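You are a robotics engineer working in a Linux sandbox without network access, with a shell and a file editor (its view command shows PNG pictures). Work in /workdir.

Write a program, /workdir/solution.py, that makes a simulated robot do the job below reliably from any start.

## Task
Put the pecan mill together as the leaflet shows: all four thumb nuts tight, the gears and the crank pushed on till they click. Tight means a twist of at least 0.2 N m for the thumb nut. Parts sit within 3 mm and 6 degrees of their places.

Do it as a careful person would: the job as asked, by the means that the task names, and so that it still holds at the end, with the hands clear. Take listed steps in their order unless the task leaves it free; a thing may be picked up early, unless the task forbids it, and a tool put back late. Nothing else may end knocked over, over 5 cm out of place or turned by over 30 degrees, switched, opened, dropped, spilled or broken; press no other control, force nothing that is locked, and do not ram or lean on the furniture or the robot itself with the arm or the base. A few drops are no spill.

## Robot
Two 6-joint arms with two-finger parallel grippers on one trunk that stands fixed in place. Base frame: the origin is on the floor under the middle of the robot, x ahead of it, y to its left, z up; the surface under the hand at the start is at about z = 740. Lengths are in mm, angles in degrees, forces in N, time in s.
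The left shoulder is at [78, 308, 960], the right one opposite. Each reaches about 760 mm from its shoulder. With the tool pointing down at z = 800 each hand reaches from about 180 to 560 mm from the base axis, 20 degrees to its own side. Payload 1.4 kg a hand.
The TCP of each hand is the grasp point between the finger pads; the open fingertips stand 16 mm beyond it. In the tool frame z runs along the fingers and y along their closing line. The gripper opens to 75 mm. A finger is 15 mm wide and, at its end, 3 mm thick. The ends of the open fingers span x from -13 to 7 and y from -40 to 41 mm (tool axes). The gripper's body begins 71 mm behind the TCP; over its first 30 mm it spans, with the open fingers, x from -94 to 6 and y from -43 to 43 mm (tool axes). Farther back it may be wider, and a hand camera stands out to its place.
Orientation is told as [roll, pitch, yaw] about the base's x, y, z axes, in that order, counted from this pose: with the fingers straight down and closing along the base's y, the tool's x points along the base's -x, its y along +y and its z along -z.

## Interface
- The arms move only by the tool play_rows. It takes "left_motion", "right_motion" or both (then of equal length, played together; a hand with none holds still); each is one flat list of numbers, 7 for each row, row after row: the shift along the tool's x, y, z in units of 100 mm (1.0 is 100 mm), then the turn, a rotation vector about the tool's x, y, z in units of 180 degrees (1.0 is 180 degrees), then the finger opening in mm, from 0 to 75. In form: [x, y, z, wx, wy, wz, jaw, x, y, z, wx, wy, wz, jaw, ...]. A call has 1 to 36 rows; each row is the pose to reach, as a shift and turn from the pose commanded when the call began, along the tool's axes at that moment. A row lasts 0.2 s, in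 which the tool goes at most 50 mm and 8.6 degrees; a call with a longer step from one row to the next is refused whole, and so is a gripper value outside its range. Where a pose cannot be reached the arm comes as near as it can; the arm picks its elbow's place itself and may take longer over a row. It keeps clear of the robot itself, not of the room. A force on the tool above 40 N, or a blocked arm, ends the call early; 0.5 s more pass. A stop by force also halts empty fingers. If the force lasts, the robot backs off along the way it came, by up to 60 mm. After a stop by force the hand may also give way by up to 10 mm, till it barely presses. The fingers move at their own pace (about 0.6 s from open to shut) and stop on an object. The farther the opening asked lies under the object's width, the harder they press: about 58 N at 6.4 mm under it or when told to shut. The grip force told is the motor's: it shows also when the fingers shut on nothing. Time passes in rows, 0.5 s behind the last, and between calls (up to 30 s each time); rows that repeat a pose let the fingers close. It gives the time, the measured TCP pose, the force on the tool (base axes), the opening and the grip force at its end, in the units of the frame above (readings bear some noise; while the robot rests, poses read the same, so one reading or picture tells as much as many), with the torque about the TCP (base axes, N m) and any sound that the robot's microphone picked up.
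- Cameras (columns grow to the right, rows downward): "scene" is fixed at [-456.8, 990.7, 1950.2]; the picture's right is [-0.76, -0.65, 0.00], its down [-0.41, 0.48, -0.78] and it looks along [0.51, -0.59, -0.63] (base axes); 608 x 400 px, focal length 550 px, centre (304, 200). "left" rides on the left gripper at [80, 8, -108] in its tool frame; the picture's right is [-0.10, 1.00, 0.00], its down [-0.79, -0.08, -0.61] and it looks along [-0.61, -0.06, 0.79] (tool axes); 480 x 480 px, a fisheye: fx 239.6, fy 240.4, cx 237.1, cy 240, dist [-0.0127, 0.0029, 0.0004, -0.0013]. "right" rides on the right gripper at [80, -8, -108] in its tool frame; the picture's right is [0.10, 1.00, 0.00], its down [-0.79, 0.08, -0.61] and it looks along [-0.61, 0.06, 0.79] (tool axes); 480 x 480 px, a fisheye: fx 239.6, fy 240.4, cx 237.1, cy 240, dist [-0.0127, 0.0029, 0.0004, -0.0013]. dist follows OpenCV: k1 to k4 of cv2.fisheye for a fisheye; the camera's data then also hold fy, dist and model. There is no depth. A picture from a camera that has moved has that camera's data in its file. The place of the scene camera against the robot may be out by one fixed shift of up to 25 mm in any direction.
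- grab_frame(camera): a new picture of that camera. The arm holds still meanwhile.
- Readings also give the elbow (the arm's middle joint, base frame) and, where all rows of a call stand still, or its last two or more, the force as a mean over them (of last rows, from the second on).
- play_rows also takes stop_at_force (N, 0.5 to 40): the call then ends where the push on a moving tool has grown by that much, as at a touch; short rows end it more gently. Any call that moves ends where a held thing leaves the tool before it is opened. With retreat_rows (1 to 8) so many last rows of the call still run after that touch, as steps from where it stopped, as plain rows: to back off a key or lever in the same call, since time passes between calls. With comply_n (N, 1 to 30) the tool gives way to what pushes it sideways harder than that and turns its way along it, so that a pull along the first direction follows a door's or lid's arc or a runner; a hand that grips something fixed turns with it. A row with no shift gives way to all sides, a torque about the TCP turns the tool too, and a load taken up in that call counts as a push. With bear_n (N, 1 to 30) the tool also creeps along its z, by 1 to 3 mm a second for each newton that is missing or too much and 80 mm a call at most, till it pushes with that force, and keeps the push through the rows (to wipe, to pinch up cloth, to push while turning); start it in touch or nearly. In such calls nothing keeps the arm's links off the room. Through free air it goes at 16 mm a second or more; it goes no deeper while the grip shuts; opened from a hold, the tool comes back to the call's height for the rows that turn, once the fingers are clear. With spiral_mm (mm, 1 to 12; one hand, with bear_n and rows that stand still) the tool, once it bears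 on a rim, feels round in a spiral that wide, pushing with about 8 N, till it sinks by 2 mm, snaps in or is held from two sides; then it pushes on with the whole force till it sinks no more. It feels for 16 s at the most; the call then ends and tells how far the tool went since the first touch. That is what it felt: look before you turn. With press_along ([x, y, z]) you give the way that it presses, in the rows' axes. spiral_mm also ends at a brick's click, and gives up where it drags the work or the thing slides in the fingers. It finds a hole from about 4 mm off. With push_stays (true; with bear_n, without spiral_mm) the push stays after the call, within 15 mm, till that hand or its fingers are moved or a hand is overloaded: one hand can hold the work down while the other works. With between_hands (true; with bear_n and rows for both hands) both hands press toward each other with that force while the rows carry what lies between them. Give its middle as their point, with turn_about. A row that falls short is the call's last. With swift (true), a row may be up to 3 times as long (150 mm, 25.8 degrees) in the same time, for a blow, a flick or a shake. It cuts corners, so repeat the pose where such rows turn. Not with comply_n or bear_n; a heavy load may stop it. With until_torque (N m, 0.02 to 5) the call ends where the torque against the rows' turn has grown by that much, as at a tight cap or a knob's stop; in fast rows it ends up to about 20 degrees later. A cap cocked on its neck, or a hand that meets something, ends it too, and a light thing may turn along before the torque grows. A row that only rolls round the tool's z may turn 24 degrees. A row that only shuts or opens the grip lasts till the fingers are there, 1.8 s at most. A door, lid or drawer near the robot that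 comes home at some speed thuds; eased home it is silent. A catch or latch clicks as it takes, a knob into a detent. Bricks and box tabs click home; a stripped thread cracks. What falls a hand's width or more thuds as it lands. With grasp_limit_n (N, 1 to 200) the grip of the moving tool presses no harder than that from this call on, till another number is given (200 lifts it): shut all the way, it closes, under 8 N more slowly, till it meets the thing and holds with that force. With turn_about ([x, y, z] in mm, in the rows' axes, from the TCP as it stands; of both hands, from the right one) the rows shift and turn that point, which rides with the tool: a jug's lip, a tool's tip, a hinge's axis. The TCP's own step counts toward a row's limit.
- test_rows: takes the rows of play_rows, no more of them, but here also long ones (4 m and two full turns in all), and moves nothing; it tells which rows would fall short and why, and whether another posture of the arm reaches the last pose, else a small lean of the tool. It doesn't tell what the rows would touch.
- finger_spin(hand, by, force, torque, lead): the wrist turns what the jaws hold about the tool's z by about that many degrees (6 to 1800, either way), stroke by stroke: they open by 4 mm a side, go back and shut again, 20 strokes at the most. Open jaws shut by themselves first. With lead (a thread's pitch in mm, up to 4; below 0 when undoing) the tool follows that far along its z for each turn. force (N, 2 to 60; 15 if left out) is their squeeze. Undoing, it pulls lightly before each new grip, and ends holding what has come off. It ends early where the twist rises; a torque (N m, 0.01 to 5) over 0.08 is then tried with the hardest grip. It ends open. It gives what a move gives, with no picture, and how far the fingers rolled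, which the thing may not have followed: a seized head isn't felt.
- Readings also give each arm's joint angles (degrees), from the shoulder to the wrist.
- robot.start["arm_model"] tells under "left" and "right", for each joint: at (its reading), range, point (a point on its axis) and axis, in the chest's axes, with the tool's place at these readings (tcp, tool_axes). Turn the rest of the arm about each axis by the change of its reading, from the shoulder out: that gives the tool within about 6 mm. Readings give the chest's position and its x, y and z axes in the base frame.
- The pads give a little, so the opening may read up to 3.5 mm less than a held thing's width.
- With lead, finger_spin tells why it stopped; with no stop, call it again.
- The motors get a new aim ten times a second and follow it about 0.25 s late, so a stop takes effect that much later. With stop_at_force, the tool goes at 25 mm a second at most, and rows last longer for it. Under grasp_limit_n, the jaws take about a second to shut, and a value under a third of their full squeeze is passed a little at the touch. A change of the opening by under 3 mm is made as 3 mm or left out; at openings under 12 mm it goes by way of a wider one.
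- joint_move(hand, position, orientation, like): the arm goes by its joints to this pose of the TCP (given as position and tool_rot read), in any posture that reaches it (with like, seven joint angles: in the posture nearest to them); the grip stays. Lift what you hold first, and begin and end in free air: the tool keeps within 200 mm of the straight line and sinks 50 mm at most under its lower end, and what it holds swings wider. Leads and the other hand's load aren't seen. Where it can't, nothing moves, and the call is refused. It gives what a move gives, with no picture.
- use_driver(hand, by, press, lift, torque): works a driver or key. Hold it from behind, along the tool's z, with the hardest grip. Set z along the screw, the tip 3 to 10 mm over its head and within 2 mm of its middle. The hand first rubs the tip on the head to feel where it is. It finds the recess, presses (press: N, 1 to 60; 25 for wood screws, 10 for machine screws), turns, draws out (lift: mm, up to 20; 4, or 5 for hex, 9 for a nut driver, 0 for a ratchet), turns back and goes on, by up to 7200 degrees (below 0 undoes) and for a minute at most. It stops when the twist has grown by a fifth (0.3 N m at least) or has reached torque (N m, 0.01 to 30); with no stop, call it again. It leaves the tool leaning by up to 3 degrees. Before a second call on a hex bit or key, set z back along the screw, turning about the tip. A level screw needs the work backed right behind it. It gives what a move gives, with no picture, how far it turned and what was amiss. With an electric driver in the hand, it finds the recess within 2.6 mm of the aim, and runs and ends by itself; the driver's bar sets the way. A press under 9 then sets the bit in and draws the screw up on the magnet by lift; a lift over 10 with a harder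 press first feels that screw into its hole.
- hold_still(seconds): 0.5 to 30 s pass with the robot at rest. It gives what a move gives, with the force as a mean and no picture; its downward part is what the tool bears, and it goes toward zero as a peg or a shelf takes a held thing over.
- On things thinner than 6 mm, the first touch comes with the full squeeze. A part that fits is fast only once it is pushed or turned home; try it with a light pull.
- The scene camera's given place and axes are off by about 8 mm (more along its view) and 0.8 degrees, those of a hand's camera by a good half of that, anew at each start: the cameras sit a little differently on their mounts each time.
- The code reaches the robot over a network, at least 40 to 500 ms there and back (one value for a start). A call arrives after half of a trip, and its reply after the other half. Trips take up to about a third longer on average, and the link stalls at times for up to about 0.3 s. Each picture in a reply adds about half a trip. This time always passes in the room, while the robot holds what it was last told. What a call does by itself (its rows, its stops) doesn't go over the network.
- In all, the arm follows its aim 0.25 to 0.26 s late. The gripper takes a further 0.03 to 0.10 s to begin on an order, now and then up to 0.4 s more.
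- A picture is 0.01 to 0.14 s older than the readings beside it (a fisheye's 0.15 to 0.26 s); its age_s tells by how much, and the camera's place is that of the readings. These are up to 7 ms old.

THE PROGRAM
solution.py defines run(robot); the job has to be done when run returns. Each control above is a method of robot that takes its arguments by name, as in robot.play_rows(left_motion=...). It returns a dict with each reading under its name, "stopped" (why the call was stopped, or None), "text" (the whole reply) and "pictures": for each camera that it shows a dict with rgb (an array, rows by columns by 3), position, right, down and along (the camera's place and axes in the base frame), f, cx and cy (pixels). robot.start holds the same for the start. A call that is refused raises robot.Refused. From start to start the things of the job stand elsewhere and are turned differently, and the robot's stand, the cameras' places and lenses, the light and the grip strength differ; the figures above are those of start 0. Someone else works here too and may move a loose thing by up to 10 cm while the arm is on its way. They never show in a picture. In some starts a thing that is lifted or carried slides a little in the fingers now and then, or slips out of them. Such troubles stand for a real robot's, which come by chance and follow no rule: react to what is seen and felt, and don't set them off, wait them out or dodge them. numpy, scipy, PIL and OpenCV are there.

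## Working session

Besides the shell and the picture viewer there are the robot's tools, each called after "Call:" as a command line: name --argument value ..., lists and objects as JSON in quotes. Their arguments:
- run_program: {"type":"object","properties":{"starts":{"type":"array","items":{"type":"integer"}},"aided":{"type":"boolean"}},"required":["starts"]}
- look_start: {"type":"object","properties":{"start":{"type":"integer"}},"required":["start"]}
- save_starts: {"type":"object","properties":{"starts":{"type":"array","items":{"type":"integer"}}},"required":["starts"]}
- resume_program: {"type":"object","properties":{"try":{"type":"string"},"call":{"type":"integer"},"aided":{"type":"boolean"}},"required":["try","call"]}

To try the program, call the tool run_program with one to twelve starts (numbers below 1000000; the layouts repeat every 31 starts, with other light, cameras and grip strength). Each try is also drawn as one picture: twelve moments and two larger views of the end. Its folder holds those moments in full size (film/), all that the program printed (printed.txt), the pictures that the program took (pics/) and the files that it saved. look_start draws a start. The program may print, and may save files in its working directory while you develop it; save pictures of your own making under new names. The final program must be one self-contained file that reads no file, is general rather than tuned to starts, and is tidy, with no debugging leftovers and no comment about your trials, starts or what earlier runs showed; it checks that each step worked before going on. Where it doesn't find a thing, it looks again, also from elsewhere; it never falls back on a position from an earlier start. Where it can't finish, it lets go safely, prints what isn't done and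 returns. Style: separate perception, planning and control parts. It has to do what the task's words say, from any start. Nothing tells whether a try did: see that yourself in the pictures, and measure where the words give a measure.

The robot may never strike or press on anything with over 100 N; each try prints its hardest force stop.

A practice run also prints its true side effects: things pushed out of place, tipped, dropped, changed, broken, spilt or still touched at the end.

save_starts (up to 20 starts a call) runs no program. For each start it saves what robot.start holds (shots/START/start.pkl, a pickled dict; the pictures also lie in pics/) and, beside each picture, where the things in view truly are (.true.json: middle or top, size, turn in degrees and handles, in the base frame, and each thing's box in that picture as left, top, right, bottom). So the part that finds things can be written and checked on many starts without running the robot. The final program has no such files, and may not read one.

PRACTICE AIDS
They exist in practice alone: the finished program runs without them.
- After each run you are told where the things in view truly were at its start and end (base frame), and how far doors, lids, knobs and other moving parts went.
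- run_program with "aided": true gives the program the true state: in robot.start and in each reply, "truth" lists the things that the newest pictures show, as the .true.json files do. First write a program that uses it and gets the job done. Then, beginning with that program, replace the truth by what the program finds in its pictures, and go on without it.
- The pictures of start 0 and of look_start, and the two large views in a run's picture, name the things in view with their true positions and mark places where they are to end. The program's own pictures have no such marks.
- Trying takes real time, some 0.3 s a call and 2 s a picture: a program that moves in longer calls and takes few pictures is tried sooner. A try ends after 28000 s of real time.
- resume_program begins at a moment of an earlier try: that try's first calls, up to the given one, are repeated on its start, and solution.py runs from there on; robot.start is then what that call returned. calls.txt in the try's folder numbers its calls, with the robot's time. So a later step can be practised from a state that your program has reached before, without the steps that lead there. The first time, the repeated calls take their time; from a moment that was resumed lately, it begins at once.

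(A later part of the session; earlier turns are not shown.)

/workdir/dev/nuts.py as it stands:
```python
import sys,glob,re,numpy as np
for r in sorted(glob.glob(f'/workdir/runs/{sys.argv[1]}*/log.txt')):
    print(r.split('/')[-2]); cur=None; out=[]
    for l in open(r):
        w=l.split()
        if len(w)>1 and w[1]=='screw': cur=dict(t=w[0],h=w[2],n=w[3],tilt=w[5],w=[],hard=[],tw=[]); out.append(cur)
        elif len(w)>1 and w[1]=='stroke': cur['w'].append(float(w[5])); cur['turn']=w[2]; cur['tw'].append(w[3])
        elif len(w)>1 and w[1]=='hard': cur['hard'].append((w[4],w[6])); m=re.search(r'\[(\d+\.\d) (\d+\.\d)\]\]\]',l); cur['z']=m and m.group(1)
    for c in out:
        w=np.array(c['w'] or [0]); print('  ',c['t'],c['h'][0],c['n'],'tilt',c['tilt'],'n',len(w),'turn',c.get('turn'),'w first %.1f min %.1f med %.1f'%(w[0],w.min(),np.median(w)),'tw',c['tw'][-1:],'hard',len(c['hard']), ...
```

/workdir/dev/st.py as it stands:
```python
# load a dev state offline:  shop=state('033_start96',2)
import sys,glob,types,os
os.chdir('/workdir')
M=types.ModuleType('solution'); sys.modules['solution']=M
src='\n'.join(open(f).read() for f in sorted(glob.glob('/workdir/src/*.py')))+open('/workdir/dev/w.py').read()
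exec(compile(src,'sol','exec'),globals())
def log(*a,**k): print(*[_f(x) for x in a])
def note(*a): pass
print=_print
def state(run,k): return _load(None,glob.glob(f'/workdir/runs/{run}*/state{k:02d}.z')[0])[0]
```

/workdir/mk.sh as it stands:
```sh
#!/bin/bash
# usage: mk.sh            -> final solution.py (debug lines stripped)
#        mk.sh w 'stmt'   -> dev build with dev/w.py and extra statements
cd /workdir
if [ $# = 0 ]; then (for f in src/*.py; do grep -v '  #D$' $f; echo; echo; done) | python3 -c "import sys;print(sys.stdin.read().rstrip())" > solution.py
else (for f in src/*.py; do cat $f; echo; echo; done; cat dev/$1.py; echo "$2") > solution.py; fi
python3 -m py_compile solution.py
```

```bash
cd /workdir; cat data/dry70.txt | head -30 | cut -c1-150; sed -i 's/^def true_seat(\*a): return ..$/def true_seat(*a): return ""\ndef dev_askew(*a): pass/' dev/dry.py; time OMP_NUM_THREADS=1 J=2 timeout 560 python3 dev/dry.py $(seq 64 85) 2>&1 | cut -c1-220
```

```text
shove [465 250] 15 22 [catch box blue bearing brass gear black gear thumb nut]
take catch box [417 307 740] 1 cost
lay catch box [448 -72 740]
take blue bearing [549 330 740] 1 cost
lay blue bearing [532 12 740]
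take brass gear [495 130 740] 1 cost
lay brass gear [412 108 740]
take black gear [443 220 740] 1 cost
lay black gear [568 528 740]
take thumb nut [365 217 740] 1 cost
lay thumb nut [472 12 740]
drag 1
shove [465 250] 15 5 []
drag 1
shove [460 252] 18 2 []
shove [460 252] 18 2 []
take catch box [448 -72 740] -1 cost
insert catch box
CRASH  attempt(s,step,*args)
         ~~~~~~~^^^^^^^^^^^^^^
  File "sol", line 3391, in attempt
  File "/workdir/dev/dry.py", line 34, in put_in
    def put_in(shop,seat): shop.link.clicked=False; _put(shop,seat)
                                                    ~~~~^^^^^^^^^^^
  File "sol", line 3169, in put_in
  File "sol", line 3522, in dev_askew
AttributeError: 'L' object has no attribute 'robot'
65  take 24 meet 4 drag 1 rake 0 t43 []
66  take 22 meet 2 drag 1 rake 0 t36 []
64  take 20 meet 0 drag 1 rake 3 t85 []
67  take 21 meet 0 drag 1 rake 0 t39 []
68  take 24 meet 2 drag 1 rake 0 t41 []
69  take 22 meet 3 drag 1 rake 0 t36 []
71  take 25 meet 4 drag 1 rake 0 t50 []
72  take 21 meet 3 drag 1 rake 0 t46 []
70  take 28 meet 4 drag 2 rake 0 t167 []
73  take 23 meet 2 drag 1 rake 0 t45 []
74  take 24 meet 2 drag 1 rake 0 t42 []
75  take 17 meet 4 drag 1 rake 0 t52 ['LACK thumb nut']
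76  take 22 meet 1 drag 2 rake 0 t44 []
77  take 24 meet 3 drag 1 rake 1 t58 []
79  take 18 meet 0 drag 1 rake 0 t46 []
78  take 24 meet 2 drag 1 rake 0 t71 []
80  take 22 meet 0 drag 1 rake 0 t49 []
81  take 22 meet 4 drag 1 rake 0 t56 []
82  take 20 meet 4 drag 1 rake 0 t47 []
83  take 18 meet 3 drag 1 rake 0 t42 []
real	9m20.017s
user	0m1.519s
sys	0m0.103s
```

```bash
cd /workdir; ./mk.sh w 'DEV.limit=6000; DEV.patience=30; DEV.askew=2'; rm -rf src_046; cp -r src src_046; python3 -c "import solution"; df -h /workdir | tail -1
```

```text
/dev/vda        252G  5.4G   76G   7% /
```

Call:
run_program --starts '[179,180,181,182,183,184,185,186,187,188,189,190]' --aided true

```text
start 179: the program ran to its end; ended at 2919 s after 1203 calls; force stops 0; side effects: none; picture: runs/046_start179/film.png
truly, at the start (base frame, mm): mill frame middle [572.0, 85.0, 824.0], turned -7.0 degrees; catch box middle [366.0, 182.0, 762.0], turned 134.0 degrees; white bearing middle [527.0, 256.0, 752.0], turned 162.0 degrees; blue bearing middle [544.0, 326.0, 757.0], turned -6.0 degrees; white bearing middle [390.0, 305.0, 752.0], turned 72.0 degrees; blue bearing middle [620.0, 210.0, 757.0], turned -155.0 degrees; black roller middle [700.0, 360.0, 769.0], turned -95.0 degrees; silver roller middle [686.0, 293.0, 769.0], turned -95.0 degrees; hopper middle [600.0, -105.0, 770.0], turned -90.0 degrees; finger guard middle [483.0, -161.0, 762.0], turned -157.0 degrees; hopper lid middle [611.0, -310.0, 758.0], turned 166.0 degrees; black gear middle [381.0, -171.0, 750.0], turned 133.0 degrees; brass gear middle [429.0, -319.0, 750.0], turned -10.0 degrees; crank middle [466.0, -88.0, 751.0], turned 56.0 degrees; thumb nut middle [428.0, 63.0, 748.0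], turned 101.0 degrees; thumb nut middle [470.0, -248.0, 748.0], turned -32.0 degrees
truly, at the end (base frame, mm): mill frame middle [440.0, 174.0, 824.0], turned -24.0 degrees; blue bearing middle [423.0, 139.0, 872.0], turned -25.0 degrees; hopper middle [442.0, 180.0, 920.0], turned -24.0 degrees; hopper lid middle [440.0, 179.0, 961.0], turned -114.0 degrees; black gear middle [396.0, 128.0, 854.0], turned 155.0 degrees; brass gear middle [433.0, 112.0, 854.0], turned -25.0 degrees; crank middle [417.0, 82.0, 826.0], turned -26.0 degrees; thumb nut middle [393.0, 249.0, 903.0], turned 109.0 degrees; thumb nut middle [491.0, 108.0, 903.0], turned -66.0 degrees; thumb nut middle [528.0, 188.0, 903.0], turned 171.0 degrees; thumb nut middle [357.0, 169.0, 903.0], turned 176.0 degrees; tasting dish middle [410.0, -535.0, 749.0], turned -90.0 degrees; bearing rack middle [455.0, 415.0, 747.0], turned -90.0 degrees; tasting dish middle [410.0, -630.0, 749.0], turned -90.0 degrees; tasting dish middle [510.0, -539.0, 749.0], turned -90.0 degrees; end cap middle [410.0, 723.0, 757.0], turned -90.0 degrees
The mill is put together.

start 180: the program ran to its end; ended at 636 s after 263 calls; force stops 0; side effects: mill idle is still touched; picture: runs/046_start180/film.png
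truly, at the start (base frame, mm): mill frame middle [433.0, 32.0, 824.0], turned -75.0 degrees; catch box middle [409.0, 216.0, 762.0], turned -101.0 degrees; white bearing middle [276.0, 40.0, 752.0], turned 96.0 degrees; blue bearing middle [369.0, 494.0, 757.0], turned -87.0 degrees; white bearing middle [432.0, 453.0, 752.0], turned -161.0 degrees; blue bearing middle [281.0, 307.0, 757.0], turned 82.0 degrees; black roller middle [571.0, 315.0, 769.0], turned -90.0 degrees; silver roller middle [563.0, 247.0, 769.0], turned -90.0 degrees; hopper middle [636.0, 102.0, 770.0], turned 115.0 degrees; finger guard middle [298.0, -330.0, 762.0], turned -14.0 degrees; hopper lid middle [488.0, -309.0, 758.0], turned 150.0 degrees; black gear middle [645.0, -90.0, 750.0], turned 133.0 degrees; brass gear middle [501.0, -130.0, 750.0], turned -145.0 degrees; crank middle [364.0, -214.0, 751.0], turned -8.0 degrees; thumb nut middle [435.0, -159.0, 748.0], turned -109.0 degrees; thumb nut middle [468.0, -465.0, 748.0], turned -109.0 degrees
truly, at the end (base frame, mm): mill frame middle [458.0, 31.0, 824.0], turned -57.0 degrees; catch box middle [442.0, 22.0, 770.0], turned -57.0 degrees; white bearing middle [425.0, 10.0, 842.0], turned 123.0 degrees; blue bearing middle [369.0, 494.0, 757.0], turned -87.0 degrees; white bearing middle [500.0, 58.0, 842.0], turned 123.0 degrees; blue bearing middle [281.0, 307.0, 757.0], turned 82.0 degrees; black roller middle [445.0, 49.0, 912.0], turned 128.0 degrees; silver roller middle [563.0, 247.0, 769.0], turned -90.0 degrees; hopper middle [636.0, 102.0, 770.0], turned 115.0 degrees; finger guard middle [298.0, -330.0, 762.0], turned -14.0 degrees; hopper lid middle [488.0, -309.0, 758.0], turned 150.0 degrees; black gear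 middle [645.0, -90.0, 750.0], turned 133.0 degrees; brass gear middle [501.0, -130.0, 750.0], turned -145.0 degrees; crank middle [364.0, -214.0, 751.0], turned -8.0 degrees; thumb nut middle [435.0, -159.0, 748.0], turned -109.0 degrees; thumb nut middle [468.0, -465.0, 748.0], turned -109.0 degrees
y", line 3409, in attempt
    return step(shop, *arguments)
  File "solution.py", line 3182, in put_in
    insertion = insert(shop, hand, seat, stop)
  File "so

start 181: the program ran to its end; ended at 3169 s after 1221 calls; force stops 0; side effects: none; picture: runs/046_start181/film.png
truly, at the start (base frame, mm): mill frame middle [655.0, 102.0, 824.0], turned 177.0 degrees; catch box middle [379.0, 236.0, 762.0], turned 146.0 degrees; white bearing middle [512.0, 252.0, 752.0], turned 97.0 degrees; blue bearing middle [705.0, 442.0, 757.0], turned -164.0 degrees; white bearing middle [341.0, 385.0, 752.0], turned 104.0 degrees; blue bearing middle [791.0, 319.0, 757.0], turned 12.0 degrees; black roller middle [627.0, 297.0, 769.0], turned -85.0 degrees; silver roller middle [625.0, 229.0, 769.0], turned -85.0 degrees; hopper middle [544.0, -207.0, 770.0], turned -97.0 degrees; finger guard middle [370.0, -96.0, 762.0], turned 16.0 degrees; hopper lid middle [601.0, -415.0, 758.0], turned -168.0 degrees; black gear middle [360.0, -204.0, 750.0], turned 33.0 degrees; brass gear middle [453.0, 126.0, 750.0], turned 8.0 degrees; crank middle [352.0, 53.0, 751.0], turned -65.0 degrees; thumb nut middle [462.0, -378.0, 748.0], turned 63.0 degrees; thumb nut middle [660.0, -269.0, 748.0], turned 76.0 degrees
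truly, at the end (base frame, mm): mill frame middle [425.0, 137.0, 824.0], turned -179.0 degrees; catch box middle [424.0, 155.0, 770.0], turned -179.0 degrees; white bearing middle [424.0, 175.0, 842.0], turned -179.0 degrees; blue bearing middle [427.0, 87.0, 872.0], turned -179.0 degrees; white bearing middle [427.0, 87.0, 842.0], turned 1.0 degrees; blue bearing middle [425.0, 176.0, 872.0], turned 1.0 degrees; black roller middle [446.0, 140.0, 854.0], turned 2.0 degrees; silver roller middle [405.0, 147.0, 854.0], turned -178.0 degrees; hopper middle [425.0, 132.0, 920.0], turned 2.0 degrees; finger guard middle [425.0, 132.0, 917.0], turned 1.0 degrees; hopper lid middle [424.0, 133.0, 961.0], turned -88.0 degrees; black gear middle [444.0, 197.0, 854.0], turned -179.0 degrees; brass gear middle [404.0, 196.0, 854.0], turned 2.0 degrees; crank middle [403.0, 230.0, 826.0], turned -178.0 degrees; thumb nut middle [353.0, 86.0, 903.0], turned -39.0 degrees; thumb nut middle [351.0, 174.0, 903.0], turned 88.0 degrees
The mill is put together.

start 182: the program ran to its end; ended at 2518 s after 998 calls; force stops 0; side effects: none; picture: runs/046_start182/film.png
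truly, at the start (base frame, mm): mill frame middle [448.0, 64.0, 824.0], turned -91.0 degrees; catch box middle [290.0, 226.0, 762.0], turned -45.0 degrees; white bearing middle [220.0, 57.0, 752.0], turned -72.0 degrees; blue bearing middle [657.0, 382.0, 757.0], turned -77.0 degrees; white bearing middle [248.0, 434.0, 752.0], turned -90.0 degrees; blue bearing middle [604.0, 41.0, 757.0], turned -164.0 degrees; black roller middle [535.0, 305.0, 769.0], turned -87.0 degrees; silver roller middle [529.0, 237.0, 769.0], turned -87.0 degrees; hopper middle [460.0, -146.0, 770.0], turned -93.0 degrees; finger guard middle [305.0, -279.0, 762.0], turned 152.0 degrees; hopper lid middle [568.0, -315.0, 758.0], turned -49.0 degrees; black gear middle [275.0, 47.0, 750.0], turned 90.0 degrees; brass gear middle [297.0, 117.0, 750.0], turned -76.0 degrees; crank middle [294.0, -187.0, 751.0], turned -91.0 degrees; thumb nut middle [339.0, -103.0, 748.0], turned -96.0 degrees; thumb nut middle [266.0, -91.0, 748.0], turned 136.0 degrees
truly, at the end (base frame, mm): mill frame middle [401.0, 110.0, 824.0], turned -25.0 degrees; catch box middle [392.0, 94.0, 770.0], turned -25.0 degrees; blue bearing middle [384.0, 75.0, 872.0], turned -26.0 degrees; hopper middle [402.0, 116.0, 920.0], turned -25.0 degrees; finger guard middle [403.0, 116.0, 917.0], turned 155.0 degrees; hopper lid middle [401.0, 116.0, 961.0], turned -25.0 degrees; black gear middle [357.0, 65.0, 854.0], turned 155.0 degrees; brass gear middle [394.0, 47.0, 854.0], turned -25.0 degrees; crank middle [379.0, 17.0, 826.0], turned -25.0 degrees; thumb nut middle [489.0, 123.0, 903.0], turned -101.0 degrees; thumb nut middle [355.0, 186.0, 903.0], turned 164.0 degrees; thumb nut middle [317.0, 106.0, 903.0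], turned -103.0 degrees; thumb nut middle [451.0, 43.0, 903.0], turned 25.0 degrees; tasting dish middle [310.0, -585.0, 749.0], turned -90.0 degrees; bearing rack middle [355.0, 365.0, 747.0], turned -90.0 degrees; end cap middle [310.0, 673.0, 757.0], turned -90.0 degrees
The mill is put together.

start 183: the program ran to its end; ended at 3381 s after 1248 calls; force stops 0; side effects: none; picture: runs/046_start183/film.png
truly, at the start (base frame, mm): mill frame middle [454.0, 3.0, 824.0], turned -91.0 degrees; catch box middle [273.0, 127.0, 762.0], turned 6.0 degrees; white bearing middle [465.0, 313.0, 752.0], turned -129.0 degrees; blue bearing middle [269.0, 410.0, 757.0], turned 76.0 degrees; white bearing middle [280.0, 265.0, 758.0], turned -90.0 degrees; blue bearing middle [607.0, -29.0, 757.0], turned 135.0 degrees; black roller middle [471.0, 215.0, 769.0], turned -90.0 degrees; silver roller middle [463.0, 147.0, 769.0], turned -90.0 degrees; hopper middle [455.0, -232.0, 770.0], turned -91.0 degrees; finger guard middle [237.0, -489.0, 762.0], turned 124.0 degrees; hopper lid middle [390.0, -427.0, 758.0], turned 43.0 degrees; black gear middle [254.0, -117.0, 750.0], turned 52.0 degrees; brass gear middle [236.0, -236.0, 750.0], turned 139.0 degrees; crank middle [263.0, -364.0, 751.0], turned 158.0 degrees; thumb nut middle [352.0, 1.0, 748.0], turned 179.0 degrees; thumb nut middle [271.0, -6.0, 748.0], turned -37.0 degrees
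truly, at the end (base frame, mm): mill frame middle [469.0, -30.0, 824.0], turned -122.0 degrees; catch box middle [453.0, -21.0, 770.0], turned -122.0 degrees; blue bearing middle [436.0, -9.0, 872.0], turned 58.0 degrees; hopper middle [473.0, -34.0, 920.0], turned -122.0 degrees; finger guard middle [473.0, -35.0, 917.0], turned 148.0 degrees; hopper lid middle [473.0, -34.0, 961.0], turned 150.0 degrees; black gear middle [429.0, 19.0, 854.0], turned 59.0 degrees; brass gear middle [408.0, -15.0, 854.0], turned 58.0 degrees; crank middle [379.0, 3.0, 826.0], turned -122.0 degrees; thumb nut middle [474.0, 54.0, 903.0], turned 84.0 degrees; thumb nut middle [397.0, -72.0, 903.0], turned -133.0 degrees; thumb nut middle [549.0, 8.0, 903.0], turned -115.0 degrees; thumb nut middle [472.0, -118.0, 903.0], turned 16.0 degrees; end cap middle [260.0, 573.0, 757.0], turned -90.0 degrees; parts board middle [260.0, 675.0, 748.0], turned -90.0 degrees; tasting dish middle [260.0, -685.0, 749.0], turned -90.0 degrees
The mill is put together.

start 184: the program ran to its end; ended at 1720 s after 684 calls; force stops 0; side effects: mill nut1 is still touched; picture: runs/046_start184/film.png
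truly, at the start (base frame, mm): mill frame middle [465.0, 106.0, 824.0], turned -93.0 degrees; catch box middle [354.0, 274.0, 762.0], turned 80.0 degrees; white bearing middle [274.0, 510.0, 752.0], turned 170.0 degrees; blue bearing middle [314.0, 171.0, 757.0], turned 15.0 degrees; white bearing middle [347.0, 393.0, 758.0], turned -92.0 degrees; blue bearing middle [527.0, 496.0, 757.0], turned 88.0 degrees; black roller middle [621.0, 359.0, 769.0], turned -95.0 degrees; silver roller middle [607.0, 292.0, 769.0], turned -95.0 degrees; hopper middle [432.0, -145.0, 770.0], turned -92.0 degrees; finger guard middle [266.0, -314.0, 762.0], turned -161.0 degrees; hopper lid middle [412.0, -410.0, 758.0], turned 4.0 degrees; black gear middle [251.0, 45.0, 750.0], turned -77.0 degrees; brass gear middle [288.0, -128.0, 750.0], turned 42.0 degrees; crank middle [410.0, -297.0, 751.0], turned 145.0 degrees; thumb nut middle [603.0, 10.0, 748.0], turned -167.0 degrees; thumb nut middle [342.0, -298.0, 748.0], turned -38.0 degrees
truly, at the end (base frame, mm): mill frame middle [471.0, 180.0, 824.0], turned -121.0 degrees; catch box middle [456.0, 189.0, 770.0], turned -121.0 degrees; white bearing middle [437.0, 200.0, 842.0], turned -121.0 degrees; blue bearing middle [437.0, 200.0, 872.0], turned 59.0 degrees; black roller middle [479.0, 199.0, 854.0], turned 60.0 degrees; silver roller middle [452.0, 169.0, 854.0], turned -120.0 degrees; hopper middle [475.0, 178.0, 920.0], turned -121.0 degrees; finger guard middle [266.0, -314.0, 762.0], turned -161.0 degrees; hopper lid middle [412.0, -410.0, 758.0], turned 4.0 degrees; black gear middle [251.0, 45.0, 750.0], turned -77.0 degrees; brass gear middle [288.0, -128.0, 750.0], turned 42.0 degrees; crank middle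 [410.0, -297.0, 751.0], turned 145.0 degrees; thumb nut middle [341.0, -296.0, 782.0], turned -37.0 degrees; thumb nut middle [551.0, 219.0, 903.0], turned 12.0 degrees; thumb nut middle [476.0, 92.0, 903.0], turned -152.0 degrees; tasting dish middle [310.0, -535.0, 749.0], turned -90.0 degrees
n step(shop, *arguments)
  File "solution.py", line 3180, in put_in
    hand, stop = fetch(shop, seat)
                 ~~~~~^^^^^^^^^^^^
  File "solution.py",

start 185: the program ran to its end; ended at 3094 s after 1106 calls; force stops 0; side effects: none; picture: runs/046_start185/film.png
truly, at the start (base frame, mm): mill frame middle [539.0, 85.0, 824.0], turned -76.0 degrees; catch box middle [331.0, 224.0, 762.0], turned -50.0 degrees; white bearing middle [309.0, 100.0, 752.0], turned -75.0 degrees; blue bearing middle [437.0, 364.0, 763.0], turned -90.0 degrees; white bearing middle [372.0, 514.0, 752.0], turned -48.0 degrees; blue bearing middle [472.0, 257.0, 757.0], turned 117.0 degrees; black roller middle [587.0, 337.0, 769.0], turned -86.0 degrees; silver roller middle [583.0, 269.0, 769.0], turned -86.0 degrees; hopper middle [505.0, -104.0, 770.0], turned 175.0 degrees; finger guard middle [355.0, -370.0, 762.0], turned -51.0 degrees; hopper lid middle [420.0, -234.0, 758.0], turned 80.0 degrees; black gear middle [353.0, -91.0, 750.0], turned -48.0 degrees; brass gear middle [367.0, -6.0, 750.0], turned -179.0 degrees; crank middle [536.0, -226.0, 751.0], turned -149.0 degrees; thumb nut middle [282.0, -110.0, 748.0], turned -40.0 degrees; thumb nut middle [526.0, -305.0, 748.0], turned 80.0 degrees
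truly, at the end (base frame, mm): mill frame middle [397.0, 147.0, 824.0], turned -29.0 degrees; catch box middle [388.0, 132.0, 770.0], turned -29.0 degrees; blue bearing middle [377.0, 114.0, 872.0], turned 151.0 degrees; black roller middle [377.0, 155.0, 854.0], turned -29.0 degrees; silver roller middle [409.0, 128.0, 854.0], turned -29.0 degrees; hopper middle [399.0, 150.0, 920.0], turned 151.0 degrees; finger guard middle [399.0, 151.0, 917.0], turned -29.0 degrees; hopper lid middle [399.0, 151.0, 961.0], turned 61.0 degrees; black gear middle [350.0, 105.0, 854.0], turned -32.0 degrees; brass gear middle [385.0, 86.0, 854.0], turned 150.0 degrees; crank middle [372.0, 54.0, 826.0], turned -29.0 degrees; thumb nut middle [356.0, 226.0, 903.0], turned -5.0 degrees; thumb nut middle [485.0, 154.0, 903.0], turned 73.0 degrees; thumb nut middle [313.0, 149.0, 903.0], turned -34.0 degrees; thumb nut middle [442.0, 77.0, 903.0], turned 118.0 degrees; tasting dish middle [360.0, -585.0, 749.0], turned -90.0 degrees
The mill is put together.

start 186: the program ran to its end; ended at 3174 s after 1250 calls; force stops 0; side effects: none; picture: runs/046_start186/film.png
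truly, at the start (base frame, mm): mill frame middle [518.0, -6.0, 824.0], turned -93.0 degrees; catch box middle [355.0, 104.0, 762.0], turned 64.0 degrees; white bearing middle [284.0, 263.0, 752.0], turned -79.0 degrees; blue bearing middle [719.0, 88.0, 757.0], turned 103.0 degrees; white bearing middle [464.0, 430.0, 752.0], turned -142.0 degrees; blue bearing middle [670.0, 309.0, 757.0], turned -163.0 degrees; black roller middle [571.0, 215.0, 769.0], turned -90.0 degrees; silver roller middle [563.0, 147.0, 769.0], turned -90.0 degrees; hopper middle [577.0, -276.0, 770.0], turned -83.0 degrees; finger guard middle [300.0, -464.0, 762.0], turned -144.0 degrees; hopper lid middle [534.0, -494.0, 758.0], turned -57.0 degrees; black gear middle [316.0, -135.0, 750.0], turned -157.0 degrees; brass gear middle [457.0, -384.0, 750.0], turned 122.0 degrees; crank middle [349.0, -328.0, 751.0], turned 116.0 degrees; thumb nut middle [674.0, 11.0, 748.0], turned 155.0 degrees; thumb nut middle [356.0, -35.0, 748.0], turned 56.0 degrees
truly, at the end (base frame, mm): mill frame middle [429.0, -101.0, 824.0], turned -46.0 degrees; catch box middle [414.0, -118.0, 770.0], turned -44.0 degrees; white bearing middle [401.0, -128.0, 842.0], turned -46.0 degrees; blue bearing middle [401.0, -128.0, 872.0], turned 134.0 degrees; black roller middle [414.0, -88.0, 854.0], turned 132.0 degrees; hopper middle [433.0, -98.0, 920.0], turned -46.0 degrees; finger guard middle [432.0, -98.0, 917.0], turned -136.0 degrees; hopper lid middle [433.0, -97.0, 961.0], turned -46.0 degrees; black gear middle [371.0, -127.0, 854.0], turned -48.0 degrees; brass gear middle [400.0, -156.0, 854.0], turned 133.0 degrees; crank middle [374.0, -179.0, 826.0], turned -47.0 degrees; thumb nut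 middle [452.0, -182.0, 903.0], turned -164.0 degrees; thumb nut middle [350.0, -75.0, 903.0], turned 119.0 degrees; thumb nut middle [414.0, -14.0, 903.0], turned -174.0 degrees; thumb nut middle [516.0, -121.0, 903.0], turned -1.0 degrees; wing nut middle [360.0, 620.0, 758.0], turned 0.0 degrees
FAILED standing the frame within reach the fingers have missed the mill
The mill is put together.

start 187: the program ran to its end; ended at 481 s after 200 calls; force stops 0; side effects: mill bin is still touched; picture: runs/046_start187/film.png
truly, at the start (base frame, mm): mill frame middle [615.0, 24.0, 824.0], turned 90.0 degrees; catch box middle [407.0, 173.0, 762.0], turned -96.0 degrees; white bearing middle [390.0, 409.0, 752.0], turned -157.0 degrees; blue bearing middle [476.0, 387.0, 745.0], turned 2.0 degrees; white bearing middle [450.0, 1.0, 752.0], turned 158.0 degrees; blue bearing middle [593.0, 372.0, 757.0], turned -1.0 degrees; black roller middle [700.0, 284.0, 769.0], turned -85.0 degrees; silver roller middle [698.0, 216.0, 769.0], turned -85.0 degrees; hopper middle [632.0, -216.0, 770.0], turned -79.0 degrees; finger guard middle [511.0, -141.0, 762.0], turned 101.0 degrees; hopper lid middle [501.0, -409.0, 758.0], turned -67.0 degrees; black gear middle [443.0, -65.0, 750.0], turned 130.0 degrees; brass gear middle [398.0, -383.0, 750.0], turned 125.0 degrees; crank middle [419.0, -153.0, 751.0], turned 150.0 degrees; thumb nut middle [387.0, 89.0, 748.0], turned 4.0 degrees; thumb nut middle [349.0, -170.0, 748.0], turned 114.0 degrees
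truly, at the end (base frame, mm): mill frame middle [615.0, 24.0, 824.0], turned 90.0 degrees; catch box middle [494.0, -182.0, 779.0], turned 0.0 degrees; white bearing middle [448.0, 57.0, 752.0], turned -159.0 degrees; blue bearing middle [593.0, 372.0, 757.0], turned -1.0 degrees; black roller middle [700.0, 284.0, 769.0], turned -85.0 degrees; silver roller middle [698.0, 216.0, 769.0], turned -85.0 degrees; hopper middle [623.0, -291.0, 770.0], turned -99.0 degrees; finger guard middle [450.0, -66.0, 762.0], turned 151.0 degrees; hopper lid middle [501.0, -409.0, 758.0], turned -67.0 degrees; black gear middle [380.0, -23.0, 750.0], turned 38.0 degrees; brass gear middle [398.0, -383.0, 750.0], turned 125.0 degrees; crank middle [419.0, -153.0, 751.0], turned 150.0 degrees; thumb nut middle [368.0, -78.0, 748.0], turned -44.0 degrees; thumb nut middle [365.0, 39.0, 748.0], turned -67.0 degrees; thumb nut middle [338.0, -361.0, 748.0], turned 106.0 degrees; thumb nut middle [373.0, -271.0, 748.0], turned 95.0 degrees
, bench.mill)))
    ~~~~~~~~~^^^^^^^^^^^^^^^^^^^^^^^^^^^^^^^^^^^^^^^^^^^^^^^^^^^^^^^^^^^^^^^
  File "solution.py", line 2775, in set_aside
    lay_down(shop, ha

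start 188: the program ran to its end; ended at 674 s after 273 calls; force stops 3, the hardest at 46 N; side effects: mill low0 is still touched; picture: runs/046_start188/film.png
truly, at the start (base frame, mm): mill frame middle [400.0, 46.0, 824.0], turned -29.0 degrees; catch box middle [327.0, 228.0, 762.0], turned -76.0 degrees; white bearing middle [173.0, 321.0, 752.0], turned -68.0 degrees; blue bearing middle [343.0, 502.0, 757.0], turned 9.0 degrees; white bearing middle [204.0, 468.0, 752.0], turned 25.0 degrees; blue bearing middle [545.0, 416.0, 757.0], turned -87.0 degrees; black roller middle [557.0, 313.0, 769.0], turned -120.0 degrees; silver roller middle [516.0, 258.0, 769.0], turned -120.0 degrees; hopper middle [335.0, -174.0, 770.0], turned -97.0 degrees; finger guard middle [307.0, -453.0, 762.0], turned 123.0 degrees; hopper lid middle [483.0, -433.0, 758.0], turned -41.0 degrees; black gear middle [242.0, -328.0, 750.0], turned -174.0 degrees; brass gear middle [342.0, -334.0, 750.0], turned -103.0 degrees; crank middle [190.0, 116.0, 751.0], turned 133.0 degrees; thumb nut middle [226.0, -171.0, 748.0], turned -165.0 degrees; thumb nut middle [243.0, -19.0, 748.0], turned -143.0 degrees
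truly, at the end (base frame, mm): mill frame middle [372.0, 97.0, 824.0], turned 16.0 degrees; catch box middle [376.0, 80.0, 770.0], turned 16.0 degrees; white bearing middle [354.0, -69.0, 1050.0], turned 44.0 degrees; blue bearing middle [332.0, 501.0, 757.0], turned 8.0 degrees; white bearing middle [359.0, 145.0, 842.0], turned -164.0 degrees; blue bearing middle [545.0, 416.0, 757.0], turned -87.0 degrees; black roller middle [557.0, 313.0, 769.0], turned -120.0 degrees; silver roller middle [516.0, 258.0, 769.0], turned -120.0 degrees; hopper middle [335.0, -174.0, 770.0], turned -97.0 degrees; finger guard middle [307.0, -453.0, 762.0], turned 123.0 degrees; hopper lid middle [483.0, -433.0, 758.0], turned -41.0 degrees; black gear middle [242.0, -328.0, 750.0], turned -174.0 degrees; brass gear middle [342.0, -334.0, 750.0], turned -103.0 degrees; crank middle [190.0, 116.0, 751.0], turned 133.0 degrees; thumb nut middle [226.0, -171.0, 748.0], turned -165.0 degrees; thumb nut middle [243.0, -19.0, 748.0], turned -143.0 degrees
seat)
    ~~~~~~~^^^^^^^^^^^^^^^^^^
  File "solution.py", line 2822, in regrasp
    return hand_over(shop, hand, put) if put.taker else lay_down(shop, hand, put

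start 189: the program ran to its end; ended at 2990 s after 1199 calls; force stops 0; side effects: none; picture: runs/046_start189/film.png
truly, at the start (base frame, mm): mill frame middle [455.0, 20.0, 824.0], turned -90.0 degrees; catch box middle [343.0, 209.0, 762.0], turned -95.0 degrees; white bearing middle [229.0, 214.0, 752.0], turned -78.0 degrees; blue bearing middle [273.0, 50.0, 757.0], turned -44.0 degrees; white bearing middle [311.0, 116.0, 752.0], turned 179.0 degrees; blue bearing middle [605.0, -31.0, 757.0], turned -165.0 degrees; black roller middle [621.0, 207.0, 769.0], turned -83.0 degrees; silver roller middle [620.0, 139.0, 769.0], turned -83.0 degrees; hopper middle [484.0, -216.0, 770.0], turned -84.0 degrees; finger guard middle [349.0, -438.0, 762.0], turned 10.0 degrees; hopper lid middle [478.0, -435.0, 758.0], turned -168.0 degrees; black gear middle [283.0, -219.0, 750.0], turned -43.0 degrees; brass gear middle [341.0, -343.0, 750.0], turned -104.0 degrees; crank middle [326.0, -54.0, 751.0], turned 123.0 degrees; thumb nut middle [582.0, -133.0, 748.0], turned 173.0 degrees; thumb nut middle [384.0, -182.0, 748.0], turned 93.0 degrees
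truly, at the end (base frame, mm): mill frame middle [431.0, 68.0, 824.0], turned -135.0 degrees; catch box middle [419.0, 82.0, 770.0], turned -135.0 degrees; white bearing middle [403.0, 96.0, 842.0], turned -135.0 degrees; blue bearing middle [403.0, 96.0, 872.0], turned 45.0 degrees; white bearing middle [466.0, 33.0, 842.0], turned -135.0 degrees; blue bearing middle [466.0, 33.0, 872.0], turned -135.0 degrees; black roller middle [443.0, 84.0, 854.0], turned 46.0 degrees; hopper middle [434.0, 64.0, 920.0], turned -135.0 degrees; finger guard middle [436.0, 64.0, 917.0], turned 134.0 degrees; hopper lid middle [434.0, 65.0, 961.0], turned -135.0 degrees; black gear middle [402.0, 124.0, 854.0], turned 45.0 degrees; brass gear middle [374.0, 97.0, 854.0], turned 45.0 degrees; crank middle [351.0, 121.0, 826.0], turned -135.0 degrees; thumb nut middle [351.0, 44.0, 903.0], turned 153.0 degrees; thumb nut middle [518.0, 86.0, 903.0], turned 40.0 degrees; thumb nut middle [413.0, -18.0, 903.0], turned -58.0 degrees
The mill is put together.

start 190: the program ran to its end; ended at 2711 s after 1091 calls; force stops 0; side effects: none; picture: runs/046_start190/film.png
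truly, at the start (base frame, mm): mill frame middle [531.0, -6.0, 824.0], turned 175.0 degrees; catch box middle [346.0, 169.0, 762.0], turned -73.0 degrees; white bearing middle [469.0, 161.0, 752.0], turned -22.0 degrees; blue bearing middle [354.0, 72.0, 757.0], turned 170.0 degrees; white bearing middle [358.0, -1.0, 752.0], turned 45.0 degrees; blue bearing middle [389.0, 383.0, 757.0], turned 111.0 degrees; black roller middle [649.0, 268.0, 769.0], turned -107.0 degrees; silver roller middle [621.0, 205.0, 769.0], turned -107.0 degrees; hopper middle [578.0, -195.0, 770.0], turned -90.0 degrees; finger guard middle [316.0, -379.0, 762.0], turned -57.0 degrees; hopper lid middle [540.0, -357.0, 758.0], turned 30.0 degrees; black gear middle [322.0, -153.0, 750.0], turned -13.0 degrees; brass gear middle [376.0, -304.0, 750.0], turned 21.0 degrees; crank middle [260.0, -264.0, 751.0], turned -68.0 degrees; thumb nut middle [421.0, -438.0, 748.0], turned -7.0 degrees; thumb nut middle [453.0, -179.0, 748.0], turned 64.0 degrees
truly, at the end (base frame, mm): mill frame middle [371.0, -5.0, 824.0], turned 178.0 degrees; catch box middle [371.0, 13.0, 770.0], turned 178.0 degrees; white bearing middle [370.0, -55.0, 842.0], turned -2.0 degrees; blue bearing middle [370.0, -55.0, 872.0], turned 178.0 degrees; white bearing middle [373.0, 33.0, 842.0], turned -2.0 degrees; blue bearing middle [373.0, 34.0, 872.0], turned 178.0 degrees; black roller middle [392.0, -3.0, 854.0], turned -2.0 degrees; silver roller middle [352.0, 7.0, 854.0], turned -2.0 degrees; hopper middle [372.0, -10.0, 920.0], turned -2.0 degrees; hopper lid middle [372.0, -11.0, 961.0], turned 88.0 degrees; black gear middle [394.0, 54.0, 854.0], turned -2.0 degrees; brass gear middle [353.0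, 56.0, 854.0], turned -5.0 degrees; crank middle [352.0, 90.0, 826.0], turned 178.0 degrees; thumb nut middle [444.0, -57.0, 903.0], turned 2.0 degrees; thumb nut middle [296.0, -52.0, 903.0], turned -46.0 degrees; thumb nut middle [299.0, 36.0, 903.0], turned -9.0 degrees
The mill is put together.
```

```bash
cd /workdir; for s in 180 184 187 188; do echo == $s; grep -A40 CRASH runs/046_start$s/log.txt | tail -9 | cut -c1-200; done; grep -h "ASKEW\|askew\|confirm hopper lid" runs/046*/log.txt | cut -c1-170; python3 dev/nuts.py 046
```

```text
== 180
    mill = take_aim(shop, hand)
  File "solution.py", line 3066, in take_aim
    if check_hold(hand, view):
       ~~~~~~~~~~^^^^^^^^^^^^
  File "solution.py", line 2622, in check_hold
    log("  held", round(match, 2), "SLID" * slid, pose_step(inv(hold.taken) @ tool), "w", hand.width)  #D
                                   ~~~~~~~^~~~~~
TypeError: can't multiply sequence by non-int of type 'numpy.bool'

== 184
    ~~~~^^^^^^^^^^^^
  File "solution.py", line 2722, in take
    check_hold(hand, hand.look())
    ~~~~~~~~~~^^^^^^^^^^^^^^^^^^^
  File "solution.py", line 2622, in check_hold
    log("  held", round(match, 2), "SLID" * slid, pose_step(inv(hold.taken) @ tool), "w", hand.width)  #D
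                                   ~~~~~~~^~~~~~
TypeError: can't multiply sequence by non-int of type 'numpy.bool'

== 187
    ~~~~~~~~^^^^^^^^^^^^^^^^^^^^^^^
  File "solution.py", line 2738, in lay_down
    if check_hold(hand, hand.look()):
       ~~~~~~~~~~^^^^^^^^^^^^^^^^^^^
  File "solution.py", line 2622, in check_hold
    log("  held", round(match, 2), "SLID" * slid, pose_step(inv(hold.taken) @ tool), "w", hand.width)  #D
                                   ~~~~~~~^~~~~~
TypeError: can't multiply sequence by non-int of type 'numpy.bool'

== 188
           ~~~~~~~~~^^^^^^^^^^^^^^^^^
  File "solution.py", line 2752, in hand_over
    if check_hold(giver, giver.look()):
       ~~~~~~~~~~^^^^^^^^^^^^^^^^^^^^^
  File "solution.py", line 2622, in check_hold
    log("  held", round(match, 2), "SLID" * slid, pose_step(inv(hold.taken) @ tool), "w", hand.width)  #D
                                   ~~~~~~~^~~~~~
TypeError: can't multiply sequence by non-int of type 'numpy.bool'

 2805 ASKEWTEST [3.8 7.1 0.0]
 2814   confirm hopper lid 0.93 [1.4 4.3 5.9 0.2 -2.3 -0.8] [TRUE [[-5.7 8.8 228.0] -91 0 [950.0 986.0]]]
 2826   confirm hopper lid 0.93 [0.7 -2.6 4.4 -0.4 -0.5 -1.3] [TRUE [[-5.7 8.8 228.0] -91 0 [950.0 986.0]]]
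 2830   confirm hopper lid 1.1 [4.6 -1.6 4.0 0.3 0.2 -1.3] [TRUE [[-5.7 8.8 228.0] -91 0 [950.0 986.0]]]
 2836   confirm hopper lid 1.09 [4.8 1.7 1.6 -0.3 -0.2 -0.8] [TRUE [[-5.7 8.8 228.0] -91 0 [950.0 986.0]]]
 2840   confirm hopper lid 1.11 [3.2 5.8 6.4 0.6 -0.3 -0.5] [TRUE [[-5.7 8.8 228.0] -91 0 [950.0 986.0]]]
 2844   confirm hopper lid 1.07 [4.9 2.9 4.2 0.8 0.7 -1.0] [TRUE [[-5.7 8.8 228.0] -91 0 [950.0 986.0]]]
 2851   askew 1.21 [-1.6 6.6 2.9 -0.2 1.1 -1.0] [TRUE [[-5.7 8.8 228.0] -91 0 [950.0 986.0]]]
 2851 TROUBLE the lid lies askew on the hopper @put_in>confirm
 2910   confirm hopper lid 1.08 [0.1 0.3 -0.6 0.4 0.7 -1.5] [TRUE [[-2.0 0.6 221.0] -90 0 [943.0 979.0]]]
 3162   confirm hopper lid 1.05 [-0.6 1.0 -0.7 0.1 0.5 0.1] [TRUE [[1.1 -0.0 221.0] 91 0 [943.0 979.0]]]
 2502 ASKEWTEST [-3.8 1.1 0.0]
 2510   confirm hopper lid 1.11 [0.0 1.1 -1.5 0.4 -0.4 -0.1] [TRUE [[-2.5 1.4 221.0] 0 0 [943.0 979.0]]]
 3375   confirm hopper lid 1.18 [0.0 0.0 -1.0 -0.9 -0.1 1.7] [TRUE [[1.3 1.5 221.0] -88 0 [943.0 979.0]]]
 3085   confirm hopper lid 1.14 [0.2 0.3 -0.5 -0.2 -0.1 -0.3] [TRUE [[-0.2 0.5 221.0] 90 0 [943.0 979.0]]]
 3168   confirm hopper lid 1.16 [0.0 1.5 -1.1 -0.5 0.0 -0.1] [TRUE [[-0.1 1.7 221.0] 0 0 [943.0 979.0]]]
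 2975 ASKEWTEST [-1.6 3.7 0.0]
 2984   confirm hopper lid 1.17 [0.2 0.6 -0.6 0.2 -0.1 0.8] [TRUE [[0.0 0.2 221.0] 0 0 [943.0 979.0]]]
 2624 ASKEWTEST [7.4 3.0 0.0]
 2632   confirm hopper lid 1.03 [3.9 3.0 6.5 0.1 0.3 1.7] [TRUE [[-8.0 -3.3 228.0] -90 0 [950.0 986.0]]]
 2644   confirm hopper lid 1.12 [4.3 -0.5 3.3 -0.7 -0.3 0.2] [TRUE [[-8.0 -3.3 228.0] -90 0 [950.0 986.0]]]
 2649   confirm hopper lid 1.29 [5.5 1.6 1.6 -0.5 -1.3 0.2] [TRUE [[-8.0 -3.3 228.0] -90 0 [950.0 986.0]]]
 2654   confirm hopper lid 1.12 [3.2 5.2 5.5 -0.1 0.9 -0.2] [TRUE [[-8.0 -3.3 228.0] -90 0 [950.0 986.0]]]
 2659   confirm hopper lid 1.24 [4.0 3.5 4.5 0.5 -0.6 0.1] [TRUE [[-8.0 -3.3 228.0] -90 0 [950.0 986.0]]]
 2666   confirm hopper lid 1.32 [5.2 -0.3 4.3 -0.3 0.1 -1.2] [TRUE [[-8.0 -3.3 228.0] -90 0 [950.0 986.0]]]
 2671   askew 1.16 [-10.7 -5.1 3.0 -0.3 -0.6 0.6] [TRUE [[-8.0 -3.3 228.0] -90 0 [950.0 986.0]]]
 2671 TROUBLE the lid lies askew on the hopper @put_in>confirm
 2704   confirm hopper lid 1.27 [0.8 0.1 -1.6 0.1 0.3 -0.2] [TRUE [[-1.2 2.0 221.0] -90 0 [943.0 979.0]]]
046_start179
   1281 l 12 tilt 30 n 27 turn 6.2 w first 25.4 min 24.7 med 25.4 tw ['0.24'] hard 2 0.38 0.6 25.4 895.0
   1555 l 9 tilt 10 n 37 turn 6.2 w first 25.4 min 24.7 med 25.4 tw ['0.16'] hard 1 0.51 25.9 895.0
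   1862 l 12 tilt 30 n 27 turn 6.2 w first 26.2 min 24.7 med 25.7 tw ['1.46'] hard 1 0.51 24.5 895.0
   2147 l 9 tilt 10 n 38 turn 6.2 w first 24.7 min 23.5 med 25.3 tw ['None'] hard 2 0.38 0.57 26.2 895.0
046_start180
046_start181
   1343 l 4 tilt 20 n 97 turn 6.1 w first 25.4 min 24.6 med 25.4 tw ['0.21'] hard 3 0.05 0.33 0.5 25.4 895.0
   1785 l 12 tilt 30 n 27 turn 6.2 w first 24.6 min 24.6 med 25.4 tw ['0.19'] hard 1 0.59 24.2 895.0
   2153 l 9 tilt 10 n 39 turn 6.3 w first 25.7 min 23.4 med 25.7 tw ['None'] hard 1 0.45 25.7 895.0
   2490 l 12 tilt 30 n 27 turn 6.2 w first 26.1 min 24.6 med 25.7 tw ['0.27'] hard 2 0.23 0.62 25.0 895.0
046_start182
   935 l 12 tilt 30 n 27 turn 6.2 w first 25.5 min 24.7 med 25.5 tw ['0.25'] hard 1 0.43 23.9 895.0
   1217 l 9 tilt 10 n 38 turn 6.3 w first 24.7 min 24.7 med 25.8 tw ['0.22'] hard 1 0.6 25.8 895.0
   1550 l 12 tilt 30 n 27 turn 6.2 w first 25.5 min 24.7 med 25.1 tw ['0.16'] hard 1 0.57 25.5 895.0
   1850 l 9 tilt 10 n 37 turn 6.2 w first 25.8 min 24.7 med 25.5 tw ['0.37'] hard 1 0.51 25.5 895.0
046_start183
   1616 l 5 tilt 40 n 74 turn 6.2 w first 25.9 min 24.7 med 25.8 tw ['0.15'] hard 3 0.28 -0.02 0.43 25.2 895.0
   2016 r 12 tilt 30 n 28 turn 6.4 w first 24.7 min 24.7 med 25.8 tw ['0.23'] hard 2 0.26 0.52 25.7 895.0
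   2320 l 10 tilt 40 n 34 turn 6.4 w first 25.9 min 24.7 med 25.9 tw ['0.16'] hard 2 0.41 0.56 24.0 895.0
   2626 r 12 tilt 30 n 32 turn 7.3 w first 25.9 min 24.7 med 25.5 tw ['0.15'] hard 2 0.32 0.63 24.2 895.0
046_start184
   1009 l 7 tilt 40 n 43 turn 5.4 w first 24.9 min 24.6 med 24.6 tw ['0.14'] hard 12 0.01 0.0 0.07 24.1 895.0
   1292 l 7 tilt 40 n 2 turn 5.8 w first 24.6 min 24.6 med 25.4 tw ['0.38'] hard 4 0.41 0.24 0.49 24.4 895.0
   1409 l 8 tilt 0 n 43 turn 6.1 w first 24.4 min 21.5 med 25.2 tw ['None'] hard 3 0.29 0.38 0.52 24.1 895.0
046_start185
   1283 l 12 tilt 30 n 27 turn 6.2 w first 25.6 min 24.8 med 25.6 tw ['0.31'] hard 1 0.46 25.9 895.0
   1653 l 9 tilt 10 n 37 turn 6.2 w first 24.8 min 24.8 med 25.6 tw ['0.2'] hard 3 0.41 0.11 0.6 24.2 895.0
   2027 l 12 tilt 30 n 27 turn 6.2 w first 25.6 min 24.8 med 25.6 tw ['0.2'] hard 2 0.28 0.58 24.0 895.0
   2344 l 9 tilt 10 n 37 turn 6.2 w first 25.6 min 24.6 med 25.6 tw ['0.15'] hard 1 0.51 25.9 895.0
046_start186
   1432 r 10 tilt 0 n 33 turn 6.0 w first 24.4 min 22.3 med 24.8 tw ['None'] hard 3 0.02 0.28 0.52 23.8 740.0
   1729 r 7 tilt 40 n 49 turn 6.1 w first 25.9 min 24.8 med 25.9 tw ['0.15'] hard 3 0.24 0.35 0.67 24.4 895.0
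   2056 r 11 tilt 0 n 30 turn 6.0 w first 25.9 min 23.8 med 25.5 tw ['None'] hard 2 0.34 0.49 25.2 895.0
   2414 r 12 tilt 0 n 27 turn 6.2 w first 25.8 min 24.4 med 25.5 tw ['0.21'] hard 1 0.44 25.3 895.0
046_start187
046_start188
046_start189
   1284 l 6 tilt 40 n 58 turn 6.0 w first 25.7 min 24.4 med 25.4 tw ['0.16'] hard 3 0.23 0.29 0.47 24.2 895.0
   1621 r 12 tilt 30 n 27 turn 6.2 w first 25.1 min 24.6 med 25.5 tw ['0.25'] hard 2 0.29 0.47 24.2 895.0
   1907 l 12 tilt 0 n 27 turn 6.2 w first 25.7 min 24.6 med 25.7 tw ['0.21'] hard 1 0.49 24.2 895.0
   2187 l 11 tilt 0 n 31 turn 6.2 w first 25.3 min 23.1 med 25.3 tw ['None'] hard 1 0.45 24.0 895.0
046_start190
   957 r 9 tilt 10 n 37 turn 6.2 w first 24.3 min 24.3 med 25.7 tw ['0.37'] hard 1 0.57 25.1 895.0
   1273 r 12 tilt 30 n 27 turn 6.2 w first 25.1 min 24.6 med 25.7 tw ['0.27'] hard 1 0.49 25.9 895.0
   1557 l 9 tilt 10 n 38 turn 6.2 w first 25.1 min 22.4 med 25.7 tw ['None'] hard 1 0.52 25.9 895.0
   1888 l 12 tilt 30 n 27 turn 6.2 w first 25.9 min 24.6 med 25.7 tw ['0.27'] hard 1 0.72 25.4 895.0
```

```bash
cd /workdir; for s in 179 180 181 182 183 184 185 186 187 188 189 190; do echo == $s; grep "TROUBLE\|FAILED\|UNSEEN\|SLID" runs/046_start$s/log.txt | cut -c1-175; done
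```

```text
== 179
  175 TROUBLE the catch box is not where it was @stand_mill>move_aside>take>venture>close_in
  329 TROUBLE the left arm stopped: stopped in row 3 (left hand): the held thing left the tool; the commanded pose is now the measured one @stand_mill>move_aside>set_aside>lay
 2851 TROUBLE the lid lies askew on the hopper @put_in>confirm
== 180
    log("  held", round(match, 2), "SLID" * slid, pose_step(inv(hold.taken) @ tool), "w", hand.width)  #D
== 181
  174 TROUBLE the catch box is not where it was @stand_mill>move_aside>take>venture>close_in
== 182
== 183
 1061 TROUBLE the fingers have missed the blue bearing @put_in>fetch>take>seize
 1354 TROUBLE the blue bearing does not go in @put_in>insert
 3299 TROUBLE the hopper lid is not where it was @put_in>fetch>take>venture>close_in
== 184
 1289 TROUBLE the thumb nut does not come tight @screw_down
 1691 TROUBLE the thumb nut lies a little elsewhere @put_in>fetch>take>venture>close_in
 1695 TROUBLE the thumb nut lies a little elsewhere @put_in>fetch>take>venture>close_in
    log("  held", round(match, 2), "SLID" * slid, pose_step(inv(hold.taken) @ tool), "w", hand.width)  #D
== 185
  186 TROUBLE the catch box is not where it was @stand_mill>move_aside>take>venture>close_in
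== 186
  351 TROUBLE the fingers have missed the mill @stand_mill>drag>grasp_mill
  372 TROUBLE the fingers have missed the mill @stand_mill>drag>grasp_mill
  392 TROUBLE the fingers have missed the mill @stand_mill>drag>grasp_mill
  412 TROUBLE the fingers have missed the mill @stand_mill>drag>grasp_mill
  432 TROUBLE the fingers have missed the mill @stand_mill>drag>grasp_mill
  455 TROUBLE the fingers have missed the mill @stand_mill>drag>grasp_mill
  478 TROUBLE the fingers have missed the mill @stand_mill>drag>grasp_mill
  502 TROUBLE the fingers have missed the mill @stand_mill>drag>grasp_mill
  525 TROUBLE the fingers have missed the mill @stand_mill>drag>grasp_mill
  548 TROUBLE the fingers have missed the mill @stand_mill>drag>grasp_mill
  572 TROUBLE the fingers have missed the mill @stand_mill>drag>grasp_mill
  595 TROUBLE the fingers have missed the mill @stand_mill>drag>grasp_mill
  595 FAILED standing the frame within reach the fingers have missed the mill
  739 TROUBLE no hand reaches the white bearing's place @put_in>fetch>make_way
 2661 TROUBLE the right arm is too short @put_in>fetch>take>feel_down>arrive>glide>follow>straining
 2992 TROUBLE the crank lies a little elsewhere @put_in>fetch>take>venture>close_in
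== 187
  479 TROUBLE the right arm is held back @stand_mill>move_aside>set_aside>lay_down>go>travel
    log("  held", round(match, 2), "SLID" * slid, pose_step(inv(hold.taken) @ tool), "w", hand.width)  #D
== 188
  590 TROUBLE the left arm stopped: stopped in row 1 (left hand): the force on the tool passed its limit at 40 N (the readings are from after the stop); the commanded pose is 
  607 TROUBLE the left arm stopped: stopped in row 6 (left hand): the force on the tool passed its limit at 46 N (the readings are from after the stop); the commanded pose is 
  636 TROUBLE the left arm stopped: stopped in row 6 (left hand): the force on the tool passed its limit at 40 N (the readings are from after the stop); the commanded pose is 
    log("  held", round(match, 2), "SLID" * slid, pose_step(inv(hold.taken) @ tool), "w", hand.width)  #D
== 189
 2439 TROUBLE the black gear is not where it was @put_in>fetch>take>venture>close_in
== 190
 2671 TROUBLE the lid lies askew on the hopper @put_in>confirm
```

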